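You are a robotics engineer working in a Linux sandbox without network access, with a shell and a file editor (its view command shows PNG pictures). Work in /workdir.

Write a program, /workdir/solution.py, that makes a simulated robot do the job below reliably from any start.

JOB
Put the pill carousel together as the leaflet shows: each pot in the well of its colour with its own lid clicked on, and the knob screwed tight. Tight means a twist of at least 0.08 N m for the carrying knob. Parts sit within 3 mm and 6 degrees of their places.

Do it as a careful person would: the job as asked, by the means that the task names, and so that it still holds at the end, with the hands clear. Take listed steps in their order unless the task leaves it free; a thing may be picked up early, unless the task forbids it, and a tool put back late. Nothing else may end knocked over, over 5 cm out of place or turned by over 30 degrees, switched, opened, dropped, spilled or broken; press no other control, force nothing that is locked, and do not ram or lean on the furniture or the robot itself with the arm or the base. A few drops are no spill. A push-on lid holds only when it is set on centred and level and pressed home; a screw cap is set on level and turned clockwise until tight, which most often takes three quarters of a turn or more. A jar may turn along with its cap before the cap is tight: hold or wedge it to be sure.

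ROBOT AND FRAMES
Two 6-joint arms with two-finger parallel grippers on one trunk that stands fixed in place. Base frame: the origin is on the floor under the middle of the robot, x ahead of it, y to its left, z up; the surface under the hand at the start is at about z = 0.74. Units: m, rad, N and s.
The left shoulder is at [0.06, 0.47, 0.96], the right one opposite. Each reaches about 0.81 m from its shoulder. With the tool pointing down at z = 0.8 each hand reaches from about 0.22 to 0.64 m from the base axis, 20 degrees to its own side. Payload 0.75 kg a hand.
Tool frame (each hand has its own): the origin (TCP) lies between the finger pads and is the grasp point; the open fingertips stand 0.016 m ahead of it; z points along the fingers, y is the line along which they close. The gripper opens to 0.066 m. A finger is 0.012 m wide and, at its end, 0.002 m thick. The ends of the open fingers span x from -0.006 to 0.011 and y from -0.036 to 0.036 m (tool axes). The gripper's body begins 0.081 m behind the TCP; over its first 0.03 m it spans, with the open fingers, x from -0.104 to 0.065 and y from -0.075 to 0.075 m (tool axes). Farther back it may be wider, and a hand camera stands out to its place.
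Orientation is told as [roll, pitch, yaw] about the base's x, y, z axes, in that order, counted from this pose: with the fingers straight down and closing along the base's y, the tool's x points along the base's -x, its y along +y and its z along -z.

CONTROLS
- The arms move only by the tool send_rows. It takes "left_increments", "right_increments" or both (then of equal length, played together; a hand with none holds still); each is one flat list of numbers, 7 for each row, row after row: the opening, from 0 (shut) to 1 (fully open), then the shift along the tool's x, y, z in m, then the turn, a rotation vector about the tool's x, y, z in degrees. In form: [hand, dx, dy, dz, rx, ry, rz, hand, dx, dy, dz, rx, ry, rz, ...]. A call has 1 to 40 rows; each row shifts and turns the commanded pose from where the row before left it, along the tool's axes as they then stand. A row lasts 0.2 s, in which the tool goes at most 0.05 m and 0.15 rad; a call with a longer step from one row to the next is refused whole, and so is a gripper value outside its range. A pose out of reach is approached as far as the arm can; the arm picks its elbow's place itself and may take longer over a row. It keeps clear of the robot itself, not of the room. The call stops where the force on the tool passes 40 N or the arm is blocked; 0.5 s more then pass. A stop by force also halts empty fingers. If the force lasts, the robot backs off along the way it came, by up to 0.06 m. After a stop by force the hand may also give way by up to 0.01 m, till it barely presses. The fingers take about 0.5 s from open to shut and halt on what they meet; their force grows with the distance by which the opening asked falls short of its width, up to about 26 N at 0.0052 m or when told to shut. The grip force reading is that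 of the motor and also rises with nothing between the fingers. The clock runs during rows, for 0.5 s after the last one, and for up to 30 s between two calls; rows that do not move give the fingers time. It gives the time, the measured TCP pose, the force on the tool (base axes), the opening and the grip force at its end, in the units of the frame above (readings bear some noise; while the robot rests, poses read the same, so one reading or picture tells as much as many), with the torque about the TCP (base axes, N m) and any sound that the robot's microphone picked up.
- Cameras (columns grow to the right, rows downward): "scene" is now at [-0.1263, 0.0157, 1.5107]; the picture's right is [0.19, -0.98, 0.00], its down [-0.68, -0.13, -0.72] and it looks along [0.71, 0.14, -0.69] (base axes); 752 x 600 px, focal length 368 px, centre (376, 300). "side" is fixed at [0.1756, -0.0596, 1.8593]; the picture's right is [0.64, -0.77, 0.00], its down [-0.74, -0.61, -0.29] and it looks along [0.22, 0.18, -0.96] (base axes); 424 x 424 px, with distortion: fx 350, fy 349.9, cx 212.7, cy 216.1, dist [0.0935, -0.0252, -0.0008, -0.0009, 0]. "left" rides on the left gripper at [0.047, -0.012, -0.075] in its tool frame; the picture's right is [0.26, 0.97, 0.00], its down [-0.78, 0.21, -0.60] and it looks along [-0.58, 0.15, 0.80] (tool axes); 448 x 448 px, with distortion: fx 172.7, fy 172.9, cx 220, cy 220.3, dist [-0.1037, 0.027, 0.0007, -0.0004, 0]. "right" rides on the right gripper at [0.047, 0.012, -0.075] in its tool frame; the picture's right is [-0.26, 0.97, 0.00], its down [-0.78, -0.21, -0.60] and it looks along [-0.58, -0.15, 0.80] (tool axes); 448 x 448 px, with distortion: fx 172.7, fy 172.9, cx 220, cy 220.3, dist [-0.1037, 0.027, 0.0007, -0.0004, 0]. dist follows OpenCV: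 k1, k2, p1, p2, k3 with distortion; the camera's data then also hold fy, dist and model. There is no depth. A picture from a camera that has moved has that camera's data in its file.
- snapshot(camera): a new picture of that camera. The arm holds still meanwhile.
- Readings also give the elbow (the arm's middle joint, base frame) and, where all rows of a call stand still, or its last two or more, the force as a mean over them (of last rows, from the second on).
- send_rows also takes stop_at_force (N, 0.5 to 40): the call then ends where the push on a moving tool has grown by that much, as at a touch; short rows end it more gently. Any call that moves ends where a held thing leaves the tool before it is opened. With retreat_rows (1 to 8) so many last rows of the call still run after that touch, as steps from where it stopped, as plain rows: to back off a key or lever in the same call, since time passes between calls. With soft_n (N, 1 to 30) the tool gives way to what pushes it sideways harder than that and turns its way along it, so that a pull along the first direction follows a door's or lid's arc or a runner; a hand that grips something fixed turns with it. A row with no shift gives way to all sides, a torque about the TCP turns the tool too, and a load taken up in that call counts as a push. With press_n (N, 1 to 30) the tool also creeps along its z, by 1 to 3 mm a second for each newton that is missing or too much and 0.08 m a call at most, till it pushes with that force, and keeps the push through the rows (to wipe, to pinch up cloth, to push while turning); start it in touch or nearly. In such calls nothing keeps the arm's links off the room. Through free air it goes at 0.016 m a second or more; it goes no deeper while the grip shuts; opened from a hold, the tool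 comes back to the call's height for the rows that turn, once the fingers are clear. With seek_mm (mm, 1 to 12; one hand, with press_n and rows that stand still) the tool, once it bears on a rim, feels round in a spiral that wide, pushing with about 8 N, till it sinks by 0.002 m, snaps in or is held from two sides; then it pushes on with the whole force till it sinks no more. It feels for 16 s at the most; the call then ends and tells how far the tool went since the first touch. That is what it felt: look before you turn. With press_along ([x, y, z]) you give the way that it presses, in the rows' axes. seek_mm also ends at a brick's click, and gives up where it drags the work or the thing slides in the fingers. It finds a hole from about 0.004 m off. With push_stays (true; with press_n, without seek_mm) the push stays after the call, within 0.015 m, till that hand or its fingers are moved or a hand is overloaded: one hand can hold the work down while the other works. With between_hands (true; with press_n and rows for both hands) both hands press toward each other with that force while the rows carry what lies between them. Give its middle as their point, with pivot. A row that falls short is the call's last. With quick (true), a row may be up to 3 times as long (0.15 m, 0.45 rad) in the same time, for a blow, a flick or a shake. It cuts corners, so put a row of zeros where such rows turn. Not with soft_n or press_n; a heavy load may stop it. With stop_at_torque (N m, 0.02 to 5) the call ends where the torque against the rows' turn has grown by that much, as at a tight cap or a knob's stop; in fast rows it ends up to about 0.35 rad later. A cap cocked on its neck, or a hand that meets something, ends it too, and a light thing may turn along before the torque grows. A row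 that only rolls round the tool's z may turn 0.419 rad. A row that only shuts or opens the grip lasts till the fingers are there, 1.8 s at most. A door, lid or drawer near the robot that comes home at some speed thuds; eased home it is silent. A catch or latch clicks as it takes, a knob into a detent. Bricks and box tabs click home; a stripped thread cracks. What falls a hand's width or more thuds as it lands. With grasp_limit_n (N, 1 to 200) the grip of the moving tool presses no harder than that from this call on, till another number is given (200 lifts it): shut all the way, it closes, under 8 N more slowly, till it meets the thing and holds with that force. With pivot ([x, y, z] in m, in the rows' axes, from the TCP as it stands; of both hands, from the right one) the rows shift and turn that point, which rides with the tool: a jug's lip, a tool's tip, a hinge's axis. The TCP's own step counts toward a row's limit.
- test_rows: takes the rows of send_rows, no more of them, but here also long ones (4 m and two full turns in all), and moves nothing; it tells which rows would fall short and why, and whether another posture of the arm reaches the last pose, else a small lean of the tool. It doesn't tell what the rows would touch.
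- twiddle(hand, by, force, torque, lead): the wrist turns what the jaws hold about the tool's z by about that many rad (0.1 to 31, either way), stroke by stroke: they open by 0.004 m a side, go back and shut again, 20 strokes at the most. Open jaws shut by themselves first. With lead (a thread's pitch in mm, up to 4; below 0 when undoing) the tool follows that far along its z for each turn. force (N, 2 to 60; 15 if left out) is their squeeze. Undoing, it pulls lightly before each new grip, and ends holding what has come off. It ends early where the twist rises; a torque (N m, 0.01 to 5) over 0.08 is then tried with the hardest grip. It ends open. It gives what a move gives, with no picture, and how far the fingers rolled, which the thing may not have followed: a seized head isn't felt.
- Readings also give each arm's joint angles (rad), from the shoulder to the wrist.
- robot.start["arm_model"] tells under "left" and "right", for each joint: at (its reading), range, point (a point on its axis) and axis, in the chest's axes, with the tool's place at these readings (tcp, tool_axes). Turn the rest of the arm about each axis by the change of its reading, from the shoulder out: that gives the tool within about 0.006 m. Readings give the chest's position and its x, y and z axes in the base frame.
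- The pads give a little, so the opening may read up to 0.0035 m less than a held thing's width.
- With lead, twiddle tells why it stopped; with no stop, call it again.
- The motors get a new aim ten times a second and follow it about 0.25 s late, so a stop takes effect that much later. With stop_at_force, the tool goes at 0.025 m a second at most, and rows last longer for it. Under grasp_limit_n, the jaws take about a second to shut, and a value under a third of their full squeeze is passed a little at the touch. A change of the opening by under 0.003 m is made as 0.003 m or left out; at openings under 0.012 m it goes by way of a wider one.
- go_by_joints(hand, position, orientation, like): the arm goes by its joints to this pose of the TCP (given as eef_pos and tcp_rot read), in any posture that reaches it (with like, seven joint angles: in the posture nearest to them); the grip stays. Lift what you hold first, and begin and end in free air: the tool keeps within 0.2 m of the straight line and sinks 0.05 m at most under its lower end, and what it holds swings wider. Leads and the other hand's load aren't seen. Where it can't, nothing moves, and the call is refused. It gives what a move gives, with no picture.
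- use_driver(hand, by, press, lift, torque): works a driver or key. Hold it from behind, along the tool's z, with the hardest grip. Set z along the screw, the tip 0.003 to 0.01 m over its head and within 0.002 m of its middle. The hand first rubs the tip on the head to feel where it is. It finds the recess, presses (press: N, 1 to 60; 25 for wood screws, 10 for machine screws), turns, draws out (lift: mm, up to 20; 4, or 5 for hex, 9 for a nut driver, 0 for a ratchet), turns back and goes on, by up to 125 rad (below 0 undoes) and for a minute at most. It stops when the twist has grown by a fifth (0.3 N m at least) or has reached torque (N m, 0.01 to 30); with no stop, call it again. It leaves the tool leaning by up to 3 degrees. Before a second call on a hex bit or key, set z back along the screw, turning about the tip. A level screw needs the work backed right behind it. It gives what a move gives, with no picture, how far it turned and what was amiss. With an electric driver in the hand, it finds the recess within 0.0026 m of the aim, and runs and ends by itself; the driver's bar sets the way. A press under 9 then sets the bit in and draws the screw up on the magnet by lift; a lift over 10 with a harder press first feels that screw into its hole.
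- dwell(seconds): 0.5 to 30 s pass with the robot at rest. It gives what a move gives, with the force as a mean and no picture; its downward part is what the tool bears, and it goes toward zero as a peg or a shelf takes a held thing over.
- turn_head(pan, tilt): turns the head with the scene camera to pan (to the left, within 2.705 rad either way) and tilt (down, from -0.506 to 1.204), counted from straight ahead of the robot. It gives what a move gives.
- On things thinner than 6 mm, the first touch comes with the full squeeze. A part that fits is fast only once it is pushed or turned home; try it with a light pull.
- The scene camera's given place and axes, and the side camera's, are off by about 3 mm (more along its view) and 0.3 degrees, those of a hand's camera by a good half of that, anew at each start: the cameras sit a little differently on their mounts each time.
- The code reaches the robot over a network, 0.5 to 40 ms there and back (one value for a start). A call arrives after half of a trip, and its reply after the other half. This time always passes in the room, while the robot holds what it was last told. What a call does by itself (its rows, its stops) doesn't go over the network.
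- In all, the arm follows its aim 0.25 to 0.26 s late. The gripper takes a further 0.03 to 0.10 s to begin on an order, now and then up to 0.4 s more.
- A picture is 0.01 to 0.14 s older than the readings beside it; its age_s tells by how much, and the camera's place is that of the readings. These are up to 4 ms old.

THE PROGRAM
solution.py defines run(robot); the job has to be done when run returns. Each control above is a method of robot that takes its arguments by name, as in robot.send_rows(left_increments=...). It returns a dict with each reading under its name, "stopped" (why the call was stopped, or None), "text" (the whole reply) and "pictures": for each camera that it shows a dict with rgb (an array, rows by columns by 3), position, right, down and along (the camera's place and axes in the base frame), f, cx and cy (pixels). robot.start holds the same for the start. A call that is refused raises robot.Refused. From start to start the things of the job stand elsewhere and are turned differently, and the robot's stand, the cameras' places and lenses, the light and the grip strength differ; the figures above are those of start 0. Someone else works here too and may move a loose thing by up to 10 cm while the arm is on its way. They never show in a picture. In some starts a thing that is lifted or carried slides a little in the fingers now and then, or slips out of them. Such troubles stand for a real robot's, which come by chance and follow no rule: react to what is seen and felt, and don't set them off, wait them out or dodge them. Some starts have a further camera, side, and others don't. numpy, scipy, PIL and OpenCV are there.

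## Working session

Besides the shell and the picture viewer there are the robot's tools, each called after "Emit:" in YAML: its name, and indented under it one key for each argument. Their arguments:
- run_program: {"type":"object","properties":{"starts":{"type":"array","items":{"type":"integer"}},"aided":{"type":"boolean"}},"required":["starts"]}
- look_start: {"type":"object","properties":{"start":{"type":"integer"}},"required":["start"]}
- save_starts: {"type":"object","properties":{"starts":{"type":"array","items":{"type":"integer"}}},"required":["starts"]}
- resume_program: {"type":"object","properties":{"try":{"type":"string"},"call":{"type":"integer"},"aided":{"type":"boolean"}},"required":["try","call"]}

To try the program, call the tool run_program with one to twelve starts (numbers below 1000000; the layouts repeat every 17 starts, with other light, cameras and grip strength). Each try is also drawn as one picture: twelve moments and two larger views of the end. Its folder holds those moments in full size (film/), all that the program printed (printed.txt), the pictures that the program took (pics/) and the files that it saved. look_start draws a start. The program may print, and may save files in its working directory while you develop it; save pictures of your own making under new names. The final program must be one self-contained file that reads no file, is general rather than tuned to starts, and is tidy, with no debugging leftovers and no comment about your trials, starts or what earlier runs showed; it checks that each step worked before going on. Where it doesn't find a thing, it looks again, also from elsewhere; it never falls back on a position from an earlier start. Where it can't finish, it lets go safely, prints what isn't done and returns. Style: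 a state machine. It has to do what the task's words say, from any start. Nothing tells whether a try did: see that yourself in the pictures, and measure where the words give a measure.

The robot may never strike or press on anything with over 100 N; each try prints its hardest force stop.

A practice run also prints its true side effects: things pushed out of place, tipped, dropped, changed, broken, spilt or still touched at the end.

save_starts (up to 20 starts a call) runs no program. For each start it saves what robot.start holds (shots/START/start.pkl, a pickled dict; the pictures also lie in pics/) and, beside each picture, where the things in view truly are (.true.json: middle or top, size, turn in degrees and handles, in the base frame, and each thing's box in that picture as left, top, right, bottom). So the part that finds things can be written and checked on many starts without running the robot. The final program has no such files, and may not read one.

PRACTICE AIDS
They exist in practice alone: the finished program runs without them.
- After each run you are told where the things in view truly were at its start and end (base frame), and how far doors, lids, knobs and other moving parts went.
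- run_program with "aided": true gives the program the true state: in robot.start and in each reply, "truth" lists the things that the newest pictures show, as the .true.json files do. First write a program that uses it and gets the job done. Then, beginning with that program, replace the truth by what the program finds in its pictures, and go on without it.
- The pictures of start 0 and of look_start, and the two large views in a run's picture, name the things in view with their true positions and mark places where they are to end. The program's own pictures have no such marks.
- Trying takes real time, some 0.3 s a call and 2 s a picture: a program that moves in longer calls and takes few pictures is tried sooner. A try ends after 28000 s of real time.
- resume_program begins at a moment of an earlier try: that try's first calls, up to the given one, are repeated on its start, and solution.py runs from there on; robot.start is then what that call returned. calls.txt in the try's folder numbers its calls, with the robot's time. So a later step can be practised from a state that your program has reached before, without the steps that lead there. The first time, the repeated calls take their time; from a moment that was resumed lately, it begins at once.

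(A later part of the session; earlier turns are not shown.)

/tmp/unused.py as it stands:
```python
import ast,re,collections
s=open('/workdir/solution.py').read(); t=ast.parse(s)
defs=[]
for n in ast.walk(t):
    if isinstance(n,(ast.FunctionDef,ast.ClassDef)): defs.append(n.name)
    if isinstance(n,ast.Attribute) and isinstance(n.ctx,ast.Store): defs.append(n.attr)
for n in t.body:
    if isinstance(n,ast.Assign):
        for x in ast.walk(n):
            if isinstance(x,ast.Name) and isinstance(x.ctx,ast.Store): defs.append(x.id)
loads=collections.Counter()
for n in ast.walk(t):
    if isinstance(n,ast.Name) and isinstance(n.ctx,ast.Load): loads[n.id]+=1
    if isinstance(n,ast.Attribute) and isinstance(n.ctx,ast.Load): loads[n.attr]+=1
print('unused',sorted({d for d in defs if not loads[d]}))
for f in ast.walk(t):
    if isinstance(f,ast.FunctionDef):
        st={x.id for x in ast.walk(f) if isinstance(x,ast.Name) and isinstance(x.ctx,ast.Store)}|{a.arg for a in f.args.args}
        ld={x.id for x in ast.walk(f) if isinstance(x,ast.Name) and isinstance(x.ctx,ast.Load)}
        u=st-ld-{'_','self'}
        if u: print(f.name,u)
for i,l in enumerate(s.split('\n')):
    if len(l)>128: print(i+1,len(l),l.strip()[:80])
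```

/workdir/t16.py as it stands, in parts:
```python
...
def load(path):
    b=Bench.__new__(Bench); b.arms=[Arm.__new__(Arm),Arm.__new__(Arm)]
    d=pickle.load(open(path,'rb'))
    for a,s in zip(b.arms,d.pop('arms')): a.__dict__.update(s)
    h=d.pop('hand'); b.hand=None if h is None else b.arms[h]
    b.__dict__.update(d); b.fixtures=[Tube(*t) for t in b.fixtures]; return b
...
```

```bash
cd /workdir && python3 - <<'E'
import pickle,numpy as np
np.set_printoptions(suppress=True,precision=4,linewidth=200)
L=pickle.load(open('runs/029_start680003/log.pkl','rb'))
for tag,k in L:
    r=k.get('reply')
    if r and 't' in r and 735<r['t']<765 and tag!='snapshot':
        print(tag,r['t'],r['left_eef_pos'],r['left_wrist_force'],r['left_moment'],r['left_finger_gap'],np.array(r['left_joint angles']))
E
sed -n 405,414p runs/029_start680003/dev.txt | cut -c1-200; sed -n 435,450p runs/029_start680003/dev.txt | cut -c1-200
```

```text
send_rows 735.9 [0.2633, 0.5814, 1.03] [1.9, 0.8, -0.2] [0.02, -0.09, -0.04] 0.0374 [-0.511 -0.384  0.     2.058  0.01   1.515  0.037]
send_rows 741.8 [0.2632, 0.5813, 1.0301] [0.9, 1.1, 0.3] [-0.02, -0.06, -0.01] 0.0374 [-0.511 -0.384  0.     2.058  0.01   1.515  0.038]
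go_by_joints 742.6 [0.2632, 0.5814, 1.0302] [-4.1, -1.7, -1.2] [-0.05, 0.06, -0.05] 0.0374 [-0.511 -0.384  0.     2.058  0.01   1.515  0.038]
send_rows 751.1 [0.2648, -0.0715, 0.7995] [0.5, -2.8, 2.7] [0.24, -0.04, 0.02] 0.0525 [1.204 1.073 0.    0.67  0.016 1.442 0.347]
send_rows 753.2 [0.2648, -0.0721, 0.7553] [-8.5, 21.2, 7.7] [-0.08, -0.1, 0.11] 0.0526 [1.204 1.157 0.    0.654 0.017 1.382 0.347]
send_rows 754.1 [0.2648, -0.0734, 0.7551] [0.7, -4.4, 10.6] [0.5, -0.05, 0.36] 0.053 [1.206 1.161 0.    0.649 0.014 1.381 0.363]
send_rows 754.9 [0.265, -0.0734, 0.7554] [-6.2, 15.7, 0.3] [-0.22, 0.0, 0.01] 0.0418 [1.206 1.161 0.    0.648 0.012 1.382 0.356]
go_by_joints 755.6 [0.2653, -0.0742, 0.7585] [-4.4, 11.5, 1.1] [-0.22, -0.02, 0.0] 0.0418 [1.206 1.161 0.    0.635 0.012 1.395 0.358]
send_rows 757.0 [0.2653, -0.0742, 0.7585] [0.2, 0.7, 0.2] [0.14, 0.02, -0.04] 0.0347 [1.206 1.161 0.    0.635 0.012 1.395 0.358]
send_rows 758.3 [0.2651, -0.0735, 0.7789] [0.8, -1.1, -4.6] [-0.19, -0.14, 0.01] 0.0347 [1.206 1.134 0.    0.62  0.01  1.445 0.358]
send_rows 763.8 [0.3954, 0.037, 0.9081] [11.1, -15.7, 0.0] [0.12, 0.19, 0.02] 0.0346 [0.908 0.796 0.    0.841 0.01  1.543 0.042]
[704.0] hover [-0.73 -0.19  2.29]
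[705.6] down [-1.   -0.34 -9.7 ] [ 1.4 -2.9  3.7]
[705.6] === lower short column
[706.9] released above seat 0.0005560143648903754 [-0.56  0.19 -1.27  4.34  1.04  0.69] [ 2.  -2.8  8.6]
[706.9] === release short column
[709.8] === check short column
[709.8] locate foot q 0.79 [-0.04 -0.13 -0.23 -0.02 -0.42 -0.18] z 0.7380
[709.8] === plan short column
[709.8] STATE 443 short column
[709.8] === pick knob
[763.8] in hand knob q 1.00 [-0.  0. -0.] slid q 0.98 [ 0.22 -0.06 -0.48 -0.   -0.   -0.37] 
[763.8] locate foot q 0.76 [-0.04  0.12 -0.23  0.15 -0.94  0.68] z 0.7380
[765.2]    >> send_rows None ['stops so far: 1, the hardest at 40 N']
[766.1]    >> send_rows None ['stops so far: 1, the hardest at 40 N']
[767.0]    >> send_rows None ['stops so far: 1, the hardest at 40 N']
[768.0]    >> send_rows None ['stops so far: 1, the hardest at 40 N']
[768.0] hover [-0.65 -0.52  5.54]
[769.7]    >> send_rows None ['stops so far: 1, the hardest at 40 N']
[769.7] down [-0.12 -0.21 -3.79] [ 4.1 -5.6 15. ]
[769.7] === start_screwing knob
[775.4]    >> send_rows None ['stops so far: 1, the hardest at 40 N']
[775.4] rolled 2.75 0.02 0.0346 free 26.1 [ 4.6 -3.7  5.6] T[0.393, 0.035, 0.805]/0/-75.0
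[775.4] first stroke [-0.53  1.42 -0.1 ]
[775.4] === screw knob
[776.5]    >> send_rows None ['stops so far: 1, the hardest at 40 N']
[780.0]    >> send_rows None ['stops so far: 1, the hardest at 40 N']
```

```bash
cd /workdir && grep -l "left the tool" runs/*/dev.txt runs/*/printed.txt | tr '\n' ' '; echo; for f in $(grep -l "left the tool" runs/*/dev.txt); do echo == $f; grep -B3 ">>.*left the tool" $f | cut -c1-140; done; grep -c SLID runs/0{19,23,25,29}*/dev.txt | tr '\n' ' '
```

```text
runs/014_start0/dev.txt runs/015_start3/dev.txt runs/017_start20/dev.txt runs/018_start29/dev.txt runs/029_start680013/dev.txt runs/015_start3/printed.txt runs/017_start20/printed.txt runs/018_start29/printed.txt runs/029_start680013/printed.txt 
== runs/014_start0/dev.txt
[465.2]    see back q 0.82 [ -1.46   7.85 118.91] in tool [-3.2  -1.56 21.79] T[0.442, 0.067, 0.806]/0/-109.0 0/-28.0
[468.0] settled q5 -2.741 twist -0.02 tcp [ -1.6    6.08 138.49] tilt 0.005 gap 0.0504 turned 37.8
[469.3] shut q5 -2.742 twist -0.02 tcp [ -1.71   7.17 138.79] tilt 0.002 gap 0.0348 turned 37.8
[474.9]    >> send_rows stopped in row 17 (left hand): the held thing left the tool; the commanded pose is now the measured one ['stopped in
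== runs/015_start3/dev.txt
[433.9] grasp miss [-1.46  0.78 -1.06  4.53  4.12 -0.2 ]
[436.5] in hand orange lid q 0.99 [-0.04 -0.13  0.89] slid q 1.00 [ 0.05 -0.06  0.81  2.34 -3.91  0.44] T[0.405, -0.439, 0.766]/0/-173.0
[436.5] === fit orange lid
[440.5]    >> send_rows stopped in row 14 (right hand): the held thing left the tool; the commanded pose is now the measured one ['stopped i
== runs/017_start20/dev.txt
[177.9] stance left lean 0.2 cost 0.1
[181.8] locate turntable q 0.86 [-0.5   1.03 -0.83 -0.68 -0.81 -4.03] z 0.7392
[186.7] grasp miss [ 0.23 -0.56  0.68 -3.39 -1.22  0.43]
[190.2]    >> send_rows stopped in row 4 (left hand): the held thing left the tool; the commanded pose is now the measured one ['stopped in 
[190.9]    >> go_by_joints stopped (left hand): the held thing left the tool; the commanded pose is now the measured one ['stopped (left han
== runs/018_start29/dev.txt
[171.8] stance left lean 0.2 cost 0.1
[176.0] locate turntable q 0.84 [ 1.8   0.63 -0.16 -2.12  2.84 -8.71] z 0.7398
[180.0] grasp miss [-0.05  0.13  1.13 -2.28 -0.88  0.6 ]
[183.2]    >> send_rows stopped in row 4 (left hand): the held thing left the tool; the commanded pose is now the measured one ['stopped in 
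== runs/029_start680013/dev.txt
[68.9] stance left lean 0.2 cost 0.1
[77.5] locate ring q 0.97 [-0.17 -0.31  0.4  -0.1   0.01  0.  ] z 0.7404
[80.0] grasp miss [ 0.5  -0.   -0.73 -2.07 -2.6   2.05]
[83.3]    >> send_rows stopped in row 4 (left hand): the held thing left the tool; the commanded pose is now the measured one ['stopped in r
--
[178.2] in hand turntable q 0.84 [0.37 0.21 0.4 ] slid q 0.84 [0.36 0.21 0.4  0.   0.   1.36] T[0.51, 0.41, 0.772]/0/-64.0
[178.2] === fit turntable
[178.2] carousel from the head 0.71 [-0.42  0.87 -0.   -0.   -0.    0.  ]
[180.8]    >> send_rows stopped in row 6 (left hand): the held thing left the tool; the commanded pose is now the measured one ['stopped in 
runs/019_start28/dev.txt:0 runs/019_start30/dev.txt:5 runs/019_start32/dev.txt:6 runs/019_start35/dev.txt:0 runs/019_start42/dev.txt:1 runs/019_start43/dev.txt:1 runs/019_start44/dev.txt:0 runs/019_start55/dev.txt:0 runs/019_start57/dev.txt:0 runs/019_start59/dev.txt:1 runs/019_start72/dev.txt:2 runs/019_start74/dev.txt:1 runs/023_start51/dev.txt:1 runs/023_start53/dev.txt:0 runs/023_start54/dev.txt:1 runs/023_start56/dev.txt:0 runs/023_start58/dev.txt:0 runs/023_start63/dev.txt:1 runs/023_start64/dev.txt:2 runs/023_start65/dev.txt:0 runs/023_start67/dev.txt:0 runs/023_start76/dev.txt:0 runs/023_start89/dev.txt:0 runs/023_start91/dev.txt:3 runs/025_start170005/dev.txt:3 runs/025_start255001/dev.txt:0 runs/025_start340005/dev.txt:2 runs/025_start340008/dev.txt:1 runs/025_start425003/dev.txt:0 runs/025_start510012/dev.txt:2 runs/025_start510013/dev.txt:6 runs/025_start510014/dev.txt:0 runs/025_start510015/dev.txt:0 runs/025_start510016/dev.txt:1 runs/025_start595009/dev.txt:0 runs/025_start680005/dev.txt:0 runs/029_start680000/dev.txt:0 runs/029_start680001/dev.txt:0 runs/029_start680002/dev.txt:0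 runs/029_start680003/dev.txt:0 runs/029_start680004/dev.txt:1 runs/029_start680012/dev.txt:0 runs/029_start680013/dev.txt:3 runs/029_start680014/dev.txt:1 runs/029_start680015/dev.txt:0 runs/029_start680016/dev.txt:3 runs/029_start850005/dev.txt:0 runs/029_start850008/dev.txt:1 
```

```bash
cd /workdir && for d in runs/029_start*; do echo == $d $(grep -E "rolled" $d/dev.txt | sed -e 's/.*\]\/[0-9]*\/\(.*\)$/\1/' | uniq | tr '\n' ' ') '|' $(grep -E "rolled" $d/dev.txt | tail -7| awk '{print $3"/"$4}' | tr '\n' ' ') $(grep -E " tight " $d/dev.txt | awk '{printf "tight %.2f", $3}'); done
```

```text
== runs/029_start680000 -107.0 -106.0 -108.0 -109.0 -108.0 -109.0 | -0.87/0.12 -0.83/0.17 -0.79/0.15 -0.75/0.17 -0.71/0.13 -0.67/0.17 -0.63/0.19 tight 0.42
== runs/029_start680001 18.0 19.0 20.0 | -0.97/0.18 -0.92/0.14 -0.89/0.16 -0.85/0.16 -0.81/0.18 -0.77/0.18 -0.73/0.19 tight 0.27
== runs/029_start680002 -167.0 -168.0 | -2.15/0.07 -1.56/0.03 -0.98/0.16 -0.94/0.17 -0.90/0.15 -0.86/0.19 -0.82/0.19 tight 0.28
== runs/029_start680003 -75.0 -76.0 | -1.56/0.05 -0.98/0.18 -0.94/0.15 -0.91/0.16 -0.87/0.18 -0.83/0.22 -0.79/0.21 tight 0.36
== runs/029_start680004 -97.0 -96.0 -97.0 | 1.52/0.03 2.11/0.03 2.71/0.03 -2.15/0.02 -1.56/0.06 -0.97/0.10 -0.58/-0.01 tight 0.31
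== runs/029_start680012 -164.0 -163.0 | 1.98/0.03 2.57/0.02 2.74/0.04 -2.17/0.04 -1.58/0.05 -1.00/0.12 -0.58/0.04 tight 0.28
== runs/029_start680013 -99.0 -96.0 | 1.95/0.04 2.54/0.02 2.74/0.02 -2.17/0.05 -1.59/0.02 -1.01/0.08 -0.62/-0.01 tight 0.26
== runs/029_start680014 95.0 93.0 94.0 95.0 97.0 96.0 94.0 | -2.34/0.07 -2.30/0.08 -2.27/0.06 -1.68/0.04 -1.09/0.09 -0.76/-0.03 -0.74/0.20 tight 0.30
== runs/029_start680015 -91.0 -92.0 -93.0 -94.0 -95.0 -97.0 -98.0 -99.0 -100.0 -103.0 | 2.00/0.04 2.59/0.03 2.74/0.01 -2.16/0.02 -1.57/0.04 -0.98/0.10 -0.45/-0.04 tight 0.35
== runs/029_start680016 -91.0 -92.0 | -2.39/-0.04 -2.35/0.06 -2.32/0.02 -2.28/0.03 -1.68/0.03 -1.09/0.07 -0.57/0.00 tight 0.28
== runs/029_start850005 -108.0 -109.0 -110.0 -112.0 | 2.02/0.01 2.62/0.04 2.74/0.06 -2.14/0.06 -1.55/0.06 -0.97/0.12 -0.41/0.46 tight 0.51
== runs/029_start850008 -79.0 -81.0 -83.0 -85.0 -86.0 -87.0 -88.0 | -2.45/-0.02 -2.42/0.05 -2.37/0.04 -2.34/0.06 -1.75/0.01 -1.15/0.00 -0.63/0.04 tight 0.32
```

```bash
cd /workdir && ./build.sh && python3 /tmp/unused.py; cp solution.py sol_030.py; grep -nE "say\(|note\(|dump_state|truth|open\(|pickle" solution.py; awk 'length>130' solution.py | wc -l; cat src/c_vision.py src/d_survey.py | head -360
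```

```text
1750 solution.py
unused []
0
# ---------------------------------------------------------------- pictures

# Colours as log(red / green), log(blue / green): hue in degrees, least and greatest saturation.
PALETTE = {
    "wood": (-35, 0.45, 0.75), "grey": (130, 0.0, 0.2), "red": (-6, 1.0, 2.6), "orange": (-53, 1.1, 2.6),
    "yellow": (-83, 0.8, 3.0), "green": (-133, 0.7, 2.4), "teal": (181, 0.7, 2.4), "blue": (127, 0.85, 2.2),
    "purple": (57, 0.9, 2.3), "pink": (26, 0.5, 1.5),
}
WOOD = np.array([0.45, -0.31])
GREYS = ("black", "steel", "white", "mirror")
Fit = namedtuple("Fit", "T quality information")


def sample(image, px):
    grid = np.asarray(px, np.float32).reshape(-1, px.shape[-2], 2)
    rows = [cv2.remap(image, g[..., 0], g[..., 1], cv2.INTER_LINEAR, borderMode=cv2.BORDER_REPLICATE)
            for g in np.array_split(grid, 1 + len(grid) // 30000)]
    return np.concatenate(rows).reshape(px.shape[:-1] + image.shape[2:])


def tints(rgb, cast=np.zeros(2)):
    """Colours as the palette has them: without the camera's cast and its squeezing of bright tones."""
    rgb = rgb * np.float32(np.exp(-0.36 * np.insert(cast, 1, 0)))
    logs = np.log((rgb + 8) / (320 - rgb.clip(0, 280)))
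    return logs[..., ::2] - logs[..., 1:2] - np.float32(cast / 2)


class View:
    """A picture with its camera, and how much each pixel looks like each paint."""

    def __init__(self, picture, T=None):
        u, _, v = np.linalg.svd(np.column_stack([picture["right"], picture["down"], picture["along"]]))
        self.T = pose(u @ v, picture["position"]) if T is None else T
        self.focal = np.array([picture["f"], picture.get("fy", picture["f"])])
        self.centre = np.array([picture["cx"], picture["cy"]])
        self.distortion = np.array(picture.get("dist", np.zeros(5)), float)
        self.rgb = cv2.GaussianBlur(np.asarray(picture["rgb"], np.float32), (0, 0), 0.7)
        self.size = np.array(self.rgb.shape[1::-1])
        self.hidden = np.zeros(self.rgb.shape[:2], np.uint8)
        self.light = np.log(self.rgb + 8).mean(-1)
        self.cast, self.table_light, self.share = np.zeros(2), 4.4, {}

    @property
    def eye(self):
        return self.T[:3, 3]

    def balance(self, cast=None):
        """Take colour cast and brightness from the table top, and sort the pixels by paint."""
        u, v = self.pixels(MIDDLE[self.sees(MIDDLE)]).astype(int).T
        casts = tints(self.rgb[v, u]) - WOOD
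        for spread in (np.inf, 0.25, 0.15):
            wood = length(casts - self.cast) < spread
            if wood.sum() > 100:
                self.cast = np.median(casts[wood], 0)
                self.table_light = np.median(self.light[v, u][wood])
            if cast is not None:
                self.cast = cast
        tint, weights = tints(self.rgb, self.cast), {}
        for paint, (hue, least, most) in PALETTE.items():
            c, s = np.float32(heading(np.radians(hue))[:2])
            along, across = tint[..., 0] * c + tint[..., 1] * s, tint[..., 1] * c - tint[..., 0] * s
            nearest = np.clip(along, least, most)
            weights[paint] = (0.3 + ((along - nearest) / 0.15) ** 2 + (across / (0.1 + 0.1 * nearest)) ** 2) ** -2
        weights["wood"] *= np.exp(-(np.maximum(self.light - self.table_light - 0.35, 0) / 0.12) ** 2)
        total = sum(weights.values())
        self.share = {paint: np.float32(w / total) for paint, w in weights.items()}
        self.share.update({paint: self.share["grey"] for paint in GREYS})
        disc = cv2.getStructuringElement(cv2.MORPH_ELLIPSE, (21, 21))
        for paint, standing_out, full in (("hole", cv2.MORPH_BLACKHAT, 0.3), ("gleam", cv2.MORPH_TOPHAT, 0.2)):
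            self.share[paint] = np.clip((cv2.morphologyEx(self.light, standing_out, disc) - 0.08) / full, 0, 1)
        return self

    def pixels(self, points):
        local = apply(inverse(self.T), points)
        x = np.clip(local[..., :2] / np.maximum(local[..., 2:], 1e-3), -3, 3)
        r2, xy = (x * x).sum(-1, keepdims=True), x[..., :1] * x[..., 1:]
        k1, k2, p1, p2, k3 = self.distortion
        bent = x * (1 + r2 * (k1 + r2 * (k2 + r2 * k3))) + 2 * xy * [p1, p2] + (r2 + 2 * x * x) * [p2, p1]
        return self.centre + self.focal * bent

    def rays(self, px):
        K = np.array([[self.focal[0], 0, self.centre[0]], [0, self.focal[1], self.centre[1]], [0, 0, 1]])
        x = cv2.undistortPointsIter(np.asarray(px, float).reshape(-1, 1, 2), K, self.distortion, None, None,
                                    (3, 12, 1e-7))[:, 0]
        rays = np.c_[x, np.ones(len(x))] @ self.T[:3, :3].T
        return rays / length(rays)[:, None]

    def sees(self, points):
        px = self.pixels(points)
        ok = (px > 4).all(-1) & (px < self.size - 5).all(-1) & (apply(inverse(self.T), points)[..., 2] > 0.01)
        u, v = px[ok].astype(int).T
        ok[ok] = self.hidden[v, u] == 0
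        return ok

    def shares(self, paints, px):
        out = np.zeros(px.shape[:-1], np.float32)
        for paint in set(paints):
            out[paints == paint] = sample(self.share[paint], px[paints == paint])
        return out

    def normals(self, points, tangents):
        along = self.pixels(points + 1e-4 * tangents) - self.pixels(points)
        return along[:, ::-1] * [1, -1] / (length(along)[:, None] + 1e-12)

    def gradients(self, points, normals):
        """How far each point's image moves along its normal, in pixels for each metre that it is shifted."""
        px = self.pixels(points)
        return np.stack([((self.pixels(points + d) - px) * normals).sum(1) for d in 1e-5 * np.eye(3)], 1) * 1e5


def first_hit(view, px, bodies):
    """For each pixel the number of the nearest tube that it shows, or -1."""
    rays = view.rays(px)
    nearest, who, number = np.full(len(rays), np.inf), np.full(len(rays), -1), 0
    for T, tubes in bodies:
        eye, d = apply(inverse(T), view.eye), rays @ T[:3, :3]
        a = (d[:, :2] ** 2).sum(1) + 1e-12
        for t in tubes:
            o = eye - (t.x, t.y, 0)
            b, c, hits = d[:, :2] @ o[:2], o[:2] @ o[:2], []
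            for z in (t.z0, t.z1):
                far = (z - o[2]) / (d[:, 2] + 1e-12)
                r2 = c + far * (2 * b + far * a)
                hits.append((far, (r2 < t.r ** 2) & (r2 >= t.bore ** 2)))
            for r, sign in ((t.r, -1), (t.bore, 1)):
                square = b * b - a * (c - r * r)
                far = (sign * np.sqrt(np.maximum(square, 0)) - b) / a
                z = o[2] + far * d[:, 2]
                hits.append((far, (square > 0) & (z > t.z0) & (z < t.z1)))
            for far, ok in hits:
                ok &= (far > 0) & (far < nearest)
                nearest[ok], who[ok] = far[ok], number
            number += 1
    return who


def outline(view, T, tubes, others=()):
    """Points of a body where its paint ends in the picture: places on the body, outward normals, paints."""
    eye, points, tangents, owners = apply(inverse(T), view.eye), [], [], []
    for i, t in enumerate(tubes):
        axis = np.array([t.x, t.y, 0])
        e = eye - axis
        scale = view.focal[0] / length(e - t.z1 * UP)
        if t.paint == "mirror" or t.paint == "hole" and t.r * scale < 4:
            continue
        angles = np.linspace(0, 2 * np.pi, int(np.clip(2 * t.r * scale, 20, 120)), endpoint=False)
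        for r, z in itertools.product((t.r, t.bore) if t.bore else (t.r,), (t.z0, t.z1)):
            points.append(axis + r * heading(angles) + z * UP)
            tangents.append(heading(angles + np.pi / 2))
        count = int((t.z1 - t.z0) * scale / 3)
        if length(e[:2]) > t.r and count:
            heights = t.z0 + (t.z1 - t.z0) * (np.arange(count)[:, None] + 0.5) / count
            for sign in (-1, 1):
                points.append(axis + t.r * heading(bearing(e) + sign * np.arccos(t.r / length(e[:2]))) + heights * UP)
                tangents.append(np.tile(UP, (count, 1)))
        owners += [i] * (sum(map(len, points)) - len(owners))
    points, tangents, owners = np.vstack(points), np.vstack(tangents), np.array(owners)
    seen = view.sees(apply(T, points))
    points, tangents, owners = points[seen], tangents[seen], owners[seen]
    if not len(points):
        return points, points[:, :2], owners
    px, normals = view.pixels(apply(T, points)), view.normals(apply(T, points), tangents @ T[:3, :3].T)
    bodies = [(T, tubes), *others]
    paints = np.array(["grey" if t.paint in GREYS else t.paint for _, ts in bodies for t in ts] + ["none"])
    hits = first_hit(view, np.vstack([px + k * normals for k in (-2, -0.15, 0.15, 2)]), bodies).reshape(4, -1)
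    same = paints[hits] == paints[owners]
    forward = (hits[1] == owners) & same[0] & ~same[2] & ~same[3]
    backward = (hits[2] == owners) & same[3] & ~same[1] & ~same[0]
    normals[backward] *= -1
    keep = forward | backward
    return points[keep], normals[keep], paints[owners[keep]]


def peaks(steps, strength, merit):
    """Along each row the place of the peak of strength that has most merit, and that merit."""
    top = np.zeros(strength.shape, bool)
    top[:, 1:-1] = (strength[:, 1:-1] >= strength[:, :-2]) & (strength[:, 1:-1] > strength[:, 2:])
    merit = merit * top
    rows, k = np.arange(len(merit)), merit.argmax(1).clip(1, len(steps) - 2)
    a, b, c = strength[rows, k - 1], strength[rows, k], strength[rows, k + 1]
    return steps[k] + 0.25 * np.clip((a - c) / np.minimum(a - 2 * b + c, -1e-6), -1, 1), merit[rows, k]


def find_edges(view, px, normals, paints, reach):
    steps = np.arange(-reach - 3, reach + 3.1, 0.5)
    lines = px[:, None] + steps[:, None] * normals[:, None]
    rgb, share = sample(view.rgb, lines), view.shares(paints, lines)
    contrast, steps = length(rgb[:, 7:-5] - rgb[:, 5:-7]), steps[6:-6]
    ends = np.maximum(share[:, 3:-9], share[:, 1:-11]) * (1 - np.minimum(share[:, 9:-3], share[:, 11:-1]))
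    offset, merit = peaks(steps, contrast, ends * contrast / (contrast + 8) * np.exp(-0.5 * (steps / reach) ** 2))
    return px + offset[:, None] * normals, merit > 0.12


def fit(view, guess, tubes, others=(), tilt=1e-4, spin=1e-4, slide=0.01, rise=0.01, search=0):
    """The pose at which a body's outline matches the picture. The four leeways say how far the guess may be off."""
    T, lost = guess.copy(), Fit(guess, 0.0, np.zeros((6, 6)))
    if search:
        points, normals, paints = outline(view, T, tubes, others)
        if len(points) < 8:
            return lost
        steps = np.arange(-search, search + 1, 2)
        shifts = np.array(list(itertools.product(steps, steps)))
        px, out = view.pixels(apply(T, points))[:, None] + shifts, 2.5 * normals[:, None]
        match = (view.shares(paints, px - out) * (1 - view.shares(paints, px + out))).mean(0)
        best = shifts[np.argmax(match * np.exp(-0.15 * (length(shifts) / search) ** 2))]
        middle = apply(T, points).mean(0)
        before, after = view.rays(view.pixels(middle) + np.array([(0, 0), best]))
        T[:3, 3] += (after - before) * length(middle - view.eye)
    prior = np.diag(np.array([tilt, tilt, spin, slide, slide, rise]) ** -2.0)
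    for reach, slack in ((8, 4), (6, 2.5), (4, 1.2), (3, 0.7), (2.5, 0.6)):
        points, normals, paints = outline(view, T, tubes, others)
        if len(points) < 8:
            return lost
        edges, found = find_edges(view, view.pixels(apply(T, points)), normals, paints, reach)
        for _ in range(4):
            world = apply(T, points)
            miss = ((edges - view.pixels(world)) * normals).sum(1)
            gradients = view.gradients(world, normals)
            J = np.c_[np.cross(world - T[:3, 3], gradients), gradients]
            weights = 4 * min(1, 60 / len(points)) * found / (1 + (miss / slack) ** 2)
            drift = np.r_[turn_vector(T[:3, :3] @ guess[:3, :3].T), T[:3, 3] - guess[:3, 3]]
            information = J.T @ (J * weights[:, None])
            step = np.linalg.solve(information + prior, J.T @ (weights * miss) - prior @ drift)
            T = pose(turn(step[:3]) @ T[:3, :3], T[:3, 3] + step[3:])
    return Fit(T, float(np.mean(found & (abs(miss) < 1.2))), information)


# ---------------------------------------------------------------- finding the parts from the head

CELL = 0.004
GRID = np.stack(np.meshgrid(np.arange(0.16, 0.86, CELL), np.arange(-0.8, 0.8, CELL), [TABLE], indexing="ij"), -1)[:, :, 0]
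MIDDLE = GRID[20:126:2, 95:306:2].reshape(-1, 3)  # most of this is bare table top
# Brightness against the table top, as a logarithm: usual value and spread.
BRIGHTNESS = {"foot": (0.5, 0.3), "ring": (-0.45, 0.3), "dish": (0.65, 0.35), "long column": (0.15, 0.6),
              "short column": (0.1, 0.6), "turntable": (0.85, 0.3)}


def opened(mask, width):
    """The mask without what is narrower than width."""
    return cv2.morphologyEx(np.uint8(mask), cv2.MORPH_OPEN, np.ones((width, width), np.uint8), borderValue=0)


def table_top(view):
    """Two masks over GRID: the table, and where its bare wood shows."""
    px = view.pixels(GRID)
    wood = (sample(view.share["wood"], px) > 0.5) & view.sees(GRID)
    wood = cv2.morphologyEx(np.uint8(wood), cv2.MORPH_CLOSE, np.ones((3, 3), np.uint8))
    count, labels, stats, _ = cv2.connectedComponentsWithStats(opened(wood, 5))
    broad = opened(labels == 1 + stats[1:, cv2.CC_STAT_AREA].argmax(), 13) if count > 1 else 0 * wood
    if not broad[GRID[:, 0, 0] < 0.45].any():
        raise Setback("the table is not in view")
    rows, columns = broad.sum(1), broad[GRID[:, 0, 0] < 0.45].sum(0)  # its legs and the floor may be wood, too
    rows, columns = (np.flatnonzero(counts > 0.6 * counts.max()) for counts in (rows, columns))
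    broad[:rows[0]] = broad[:, :columns[0]] = broad[:, columns[-1] + 1:] = 0
    table = cv2.fillConvexPoly(0 * wood, cv2.convexHull(cv2.findNonZero(broad)), 1) > 0
    return table, table & (opened(wood, 3) > 0)


def fixtures(table, bare, tubes):
    """Whatever else stands on the table, as tall posts."""
    covered = cv2.erode(np.uint8(table), np.ones((5, 5), np.uint8)) & ~bare
    for t in tubes:
        covered[length(GRID[..., :2] - (t.x, t.y)) < t.r + 0.01] = 0
    covered = opened(covered | (1 - opened(1 - covered, 7)), 19)
    rim = covered - cv2.erode(covered, np.ones((7, 7), np.uint8))
    return [Tube("", 0.01, 0, TABLE + 0.3, 0, x, y) for x, y, _ in GRID[::3, ::3][rim[::3, ::3] > 0]]


def silhouette(view, spots, r, height, count=24):
    """For upright cylinders at these spots, the pixels round their outlines."""
    angles = np.linspace(0, 2 * np.pi, count, endpoint=False)
    toward = np.arctan2(*(view.eye - spots).T[1::-1])
    z = height * np.clip(0.5 - 1.5 * np.cos(angles), 0, 1)
    return view.pixels(spots[:, None] + r * heading(toward[:, None] + angles) + z[:, None] * UP)


def likeness(view, name):
    """How much each pixel looks like this part."""
    share = view.share[PARTS[name].paint]
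    if name not in BRIGHTNESS:
        return cv2.morphologyEx(share, cv2.MORPH_CLOSE, np.ones((5, 5), np.uint8))
    usual, spread = BRIGHTNESS[name]
    off = np.maximum(abs(view.light - view.table_light - usual) - spread, 0)
    share = share * np.exp(-(off / 0.2) ** 2)
    return np.float32(share + sum(view.share[c] for c in COLOURS) if name == "turntable" else share)


def best_spot(view, name, allowed, claimed):
    """Where the picture looks most like this part standing on the table, and how much."""
    r, height = PARTS[name][1:3]
    height = PLATE if name == "turntable" else height
    like = likeness(view, name) * ~claimed
    spots = GRID[allowed]
    spots = spots[sample(cv2.blur(like, (5, 5)), view.pixels(spots + height / 2 * UP)[:, None])[:, 0] > 0.25]
    if not len(spots):
        return 0.0, None
    inside = sum(weight * sample(like, silhouette(view, spots, share * r, height)).mean(1)
                 for share, weight in ((0.3, 0.2), (0.65, 0.35), (0.85, 0.45)))
    around = silhouette(view, spots, r + 0.007, height)
    wood = sample(view.share["wood"], around).mean(1)
    score = inside * (1 - sample(like, around).mean(1)) * (wood ** 2 if "column" in name else np.minimum(1, 2 * wood))
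    return float(score.max()), spots[score.argmax()]


def turntable_angle(view, spot):
    """The bearing of the first well of a turntable that lies at spot."""
    angles = np.arange(0, 2 * np.pi, 0.04)
    rim = 0.0235 * heading(np.linspace(0, 2 * np.pi, 16, endpoint=False)) + 0.009 * UP
    score = sum(sample(view.share[c], view.pixels(spot + WELL_CIRCLE * heading(angles + i * WELL_STEP)[:, None] + rim)).mean(1)
                for i, c in enumerate(COLOURS))
    return angles[score.argmax()]


def brightness(view, spot):
    return sample(view.light, silhouette(view, spot[None], 0.012, 0.02)).mean()


def find_parts(view, names, allowed, known=()):
    """Poses of those named parts that the picture shows on the table; known tubes are not looked at."""
    claimed, allowed, spots = np.zeros(view.hidden.shape, np.uint8), allowed.copy(), {}

    def claim(tubes):
        for t in tubes:
            px = silhouette(view, np.array([[t.x, t.y, t.z0]]), 1.05 * t.r + 0.002, t.z1 - t.z0)[0]
            cv2.fillConvexPoly(claimed, cv2.convexHull(np.int32(px.round())), 1)
            allowed[length(GRID[..., :2] - (t.x, t.y)) < t.r + 0.006] = False

    claim(known)
    for widest, narrowest in itertools.pairwise((1, 0.05, 0.015, 0)):
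        best = {name: best_spot(view, name, allowed, claimed > 0) for name in names if narrowest < PARTS[name].r <= widest}
        while best:
            name = max(best, key=lambda n: best[n][0])
            score, spot = best.pop(name)
            if score < 0.3:
                break
            spots[name] = spot
            claim(moved(shape(name), spot))
            for other, (_, there) in best.items():
                if there is not None and length(there - spot) < PARTS[name].r + PARTS[other].r + 0.04:
                    best[other] = best_spot(view, other, allowed, claimed > 0)
    for pot, lid in ((c + " pot", c + " lid") for c in COLOURS):
        if pot in spots and lid in spots and brightness(view, spots[pot]) > brightness(view, spots[lid]):
            spots[pot], spots[lid] = spots[lid], spots[pot]
    found = {}
    for name, spot in spots.items():
        T = pose(about_z(turntable_angle(view, spot) if name == "turntable" else 0), spot)
        found[name] = fit(view, T, shape(name), spin=0.05 if name == "turntable" else 1e-4, slide=0.005, rise=1e-5).T
    return found
```

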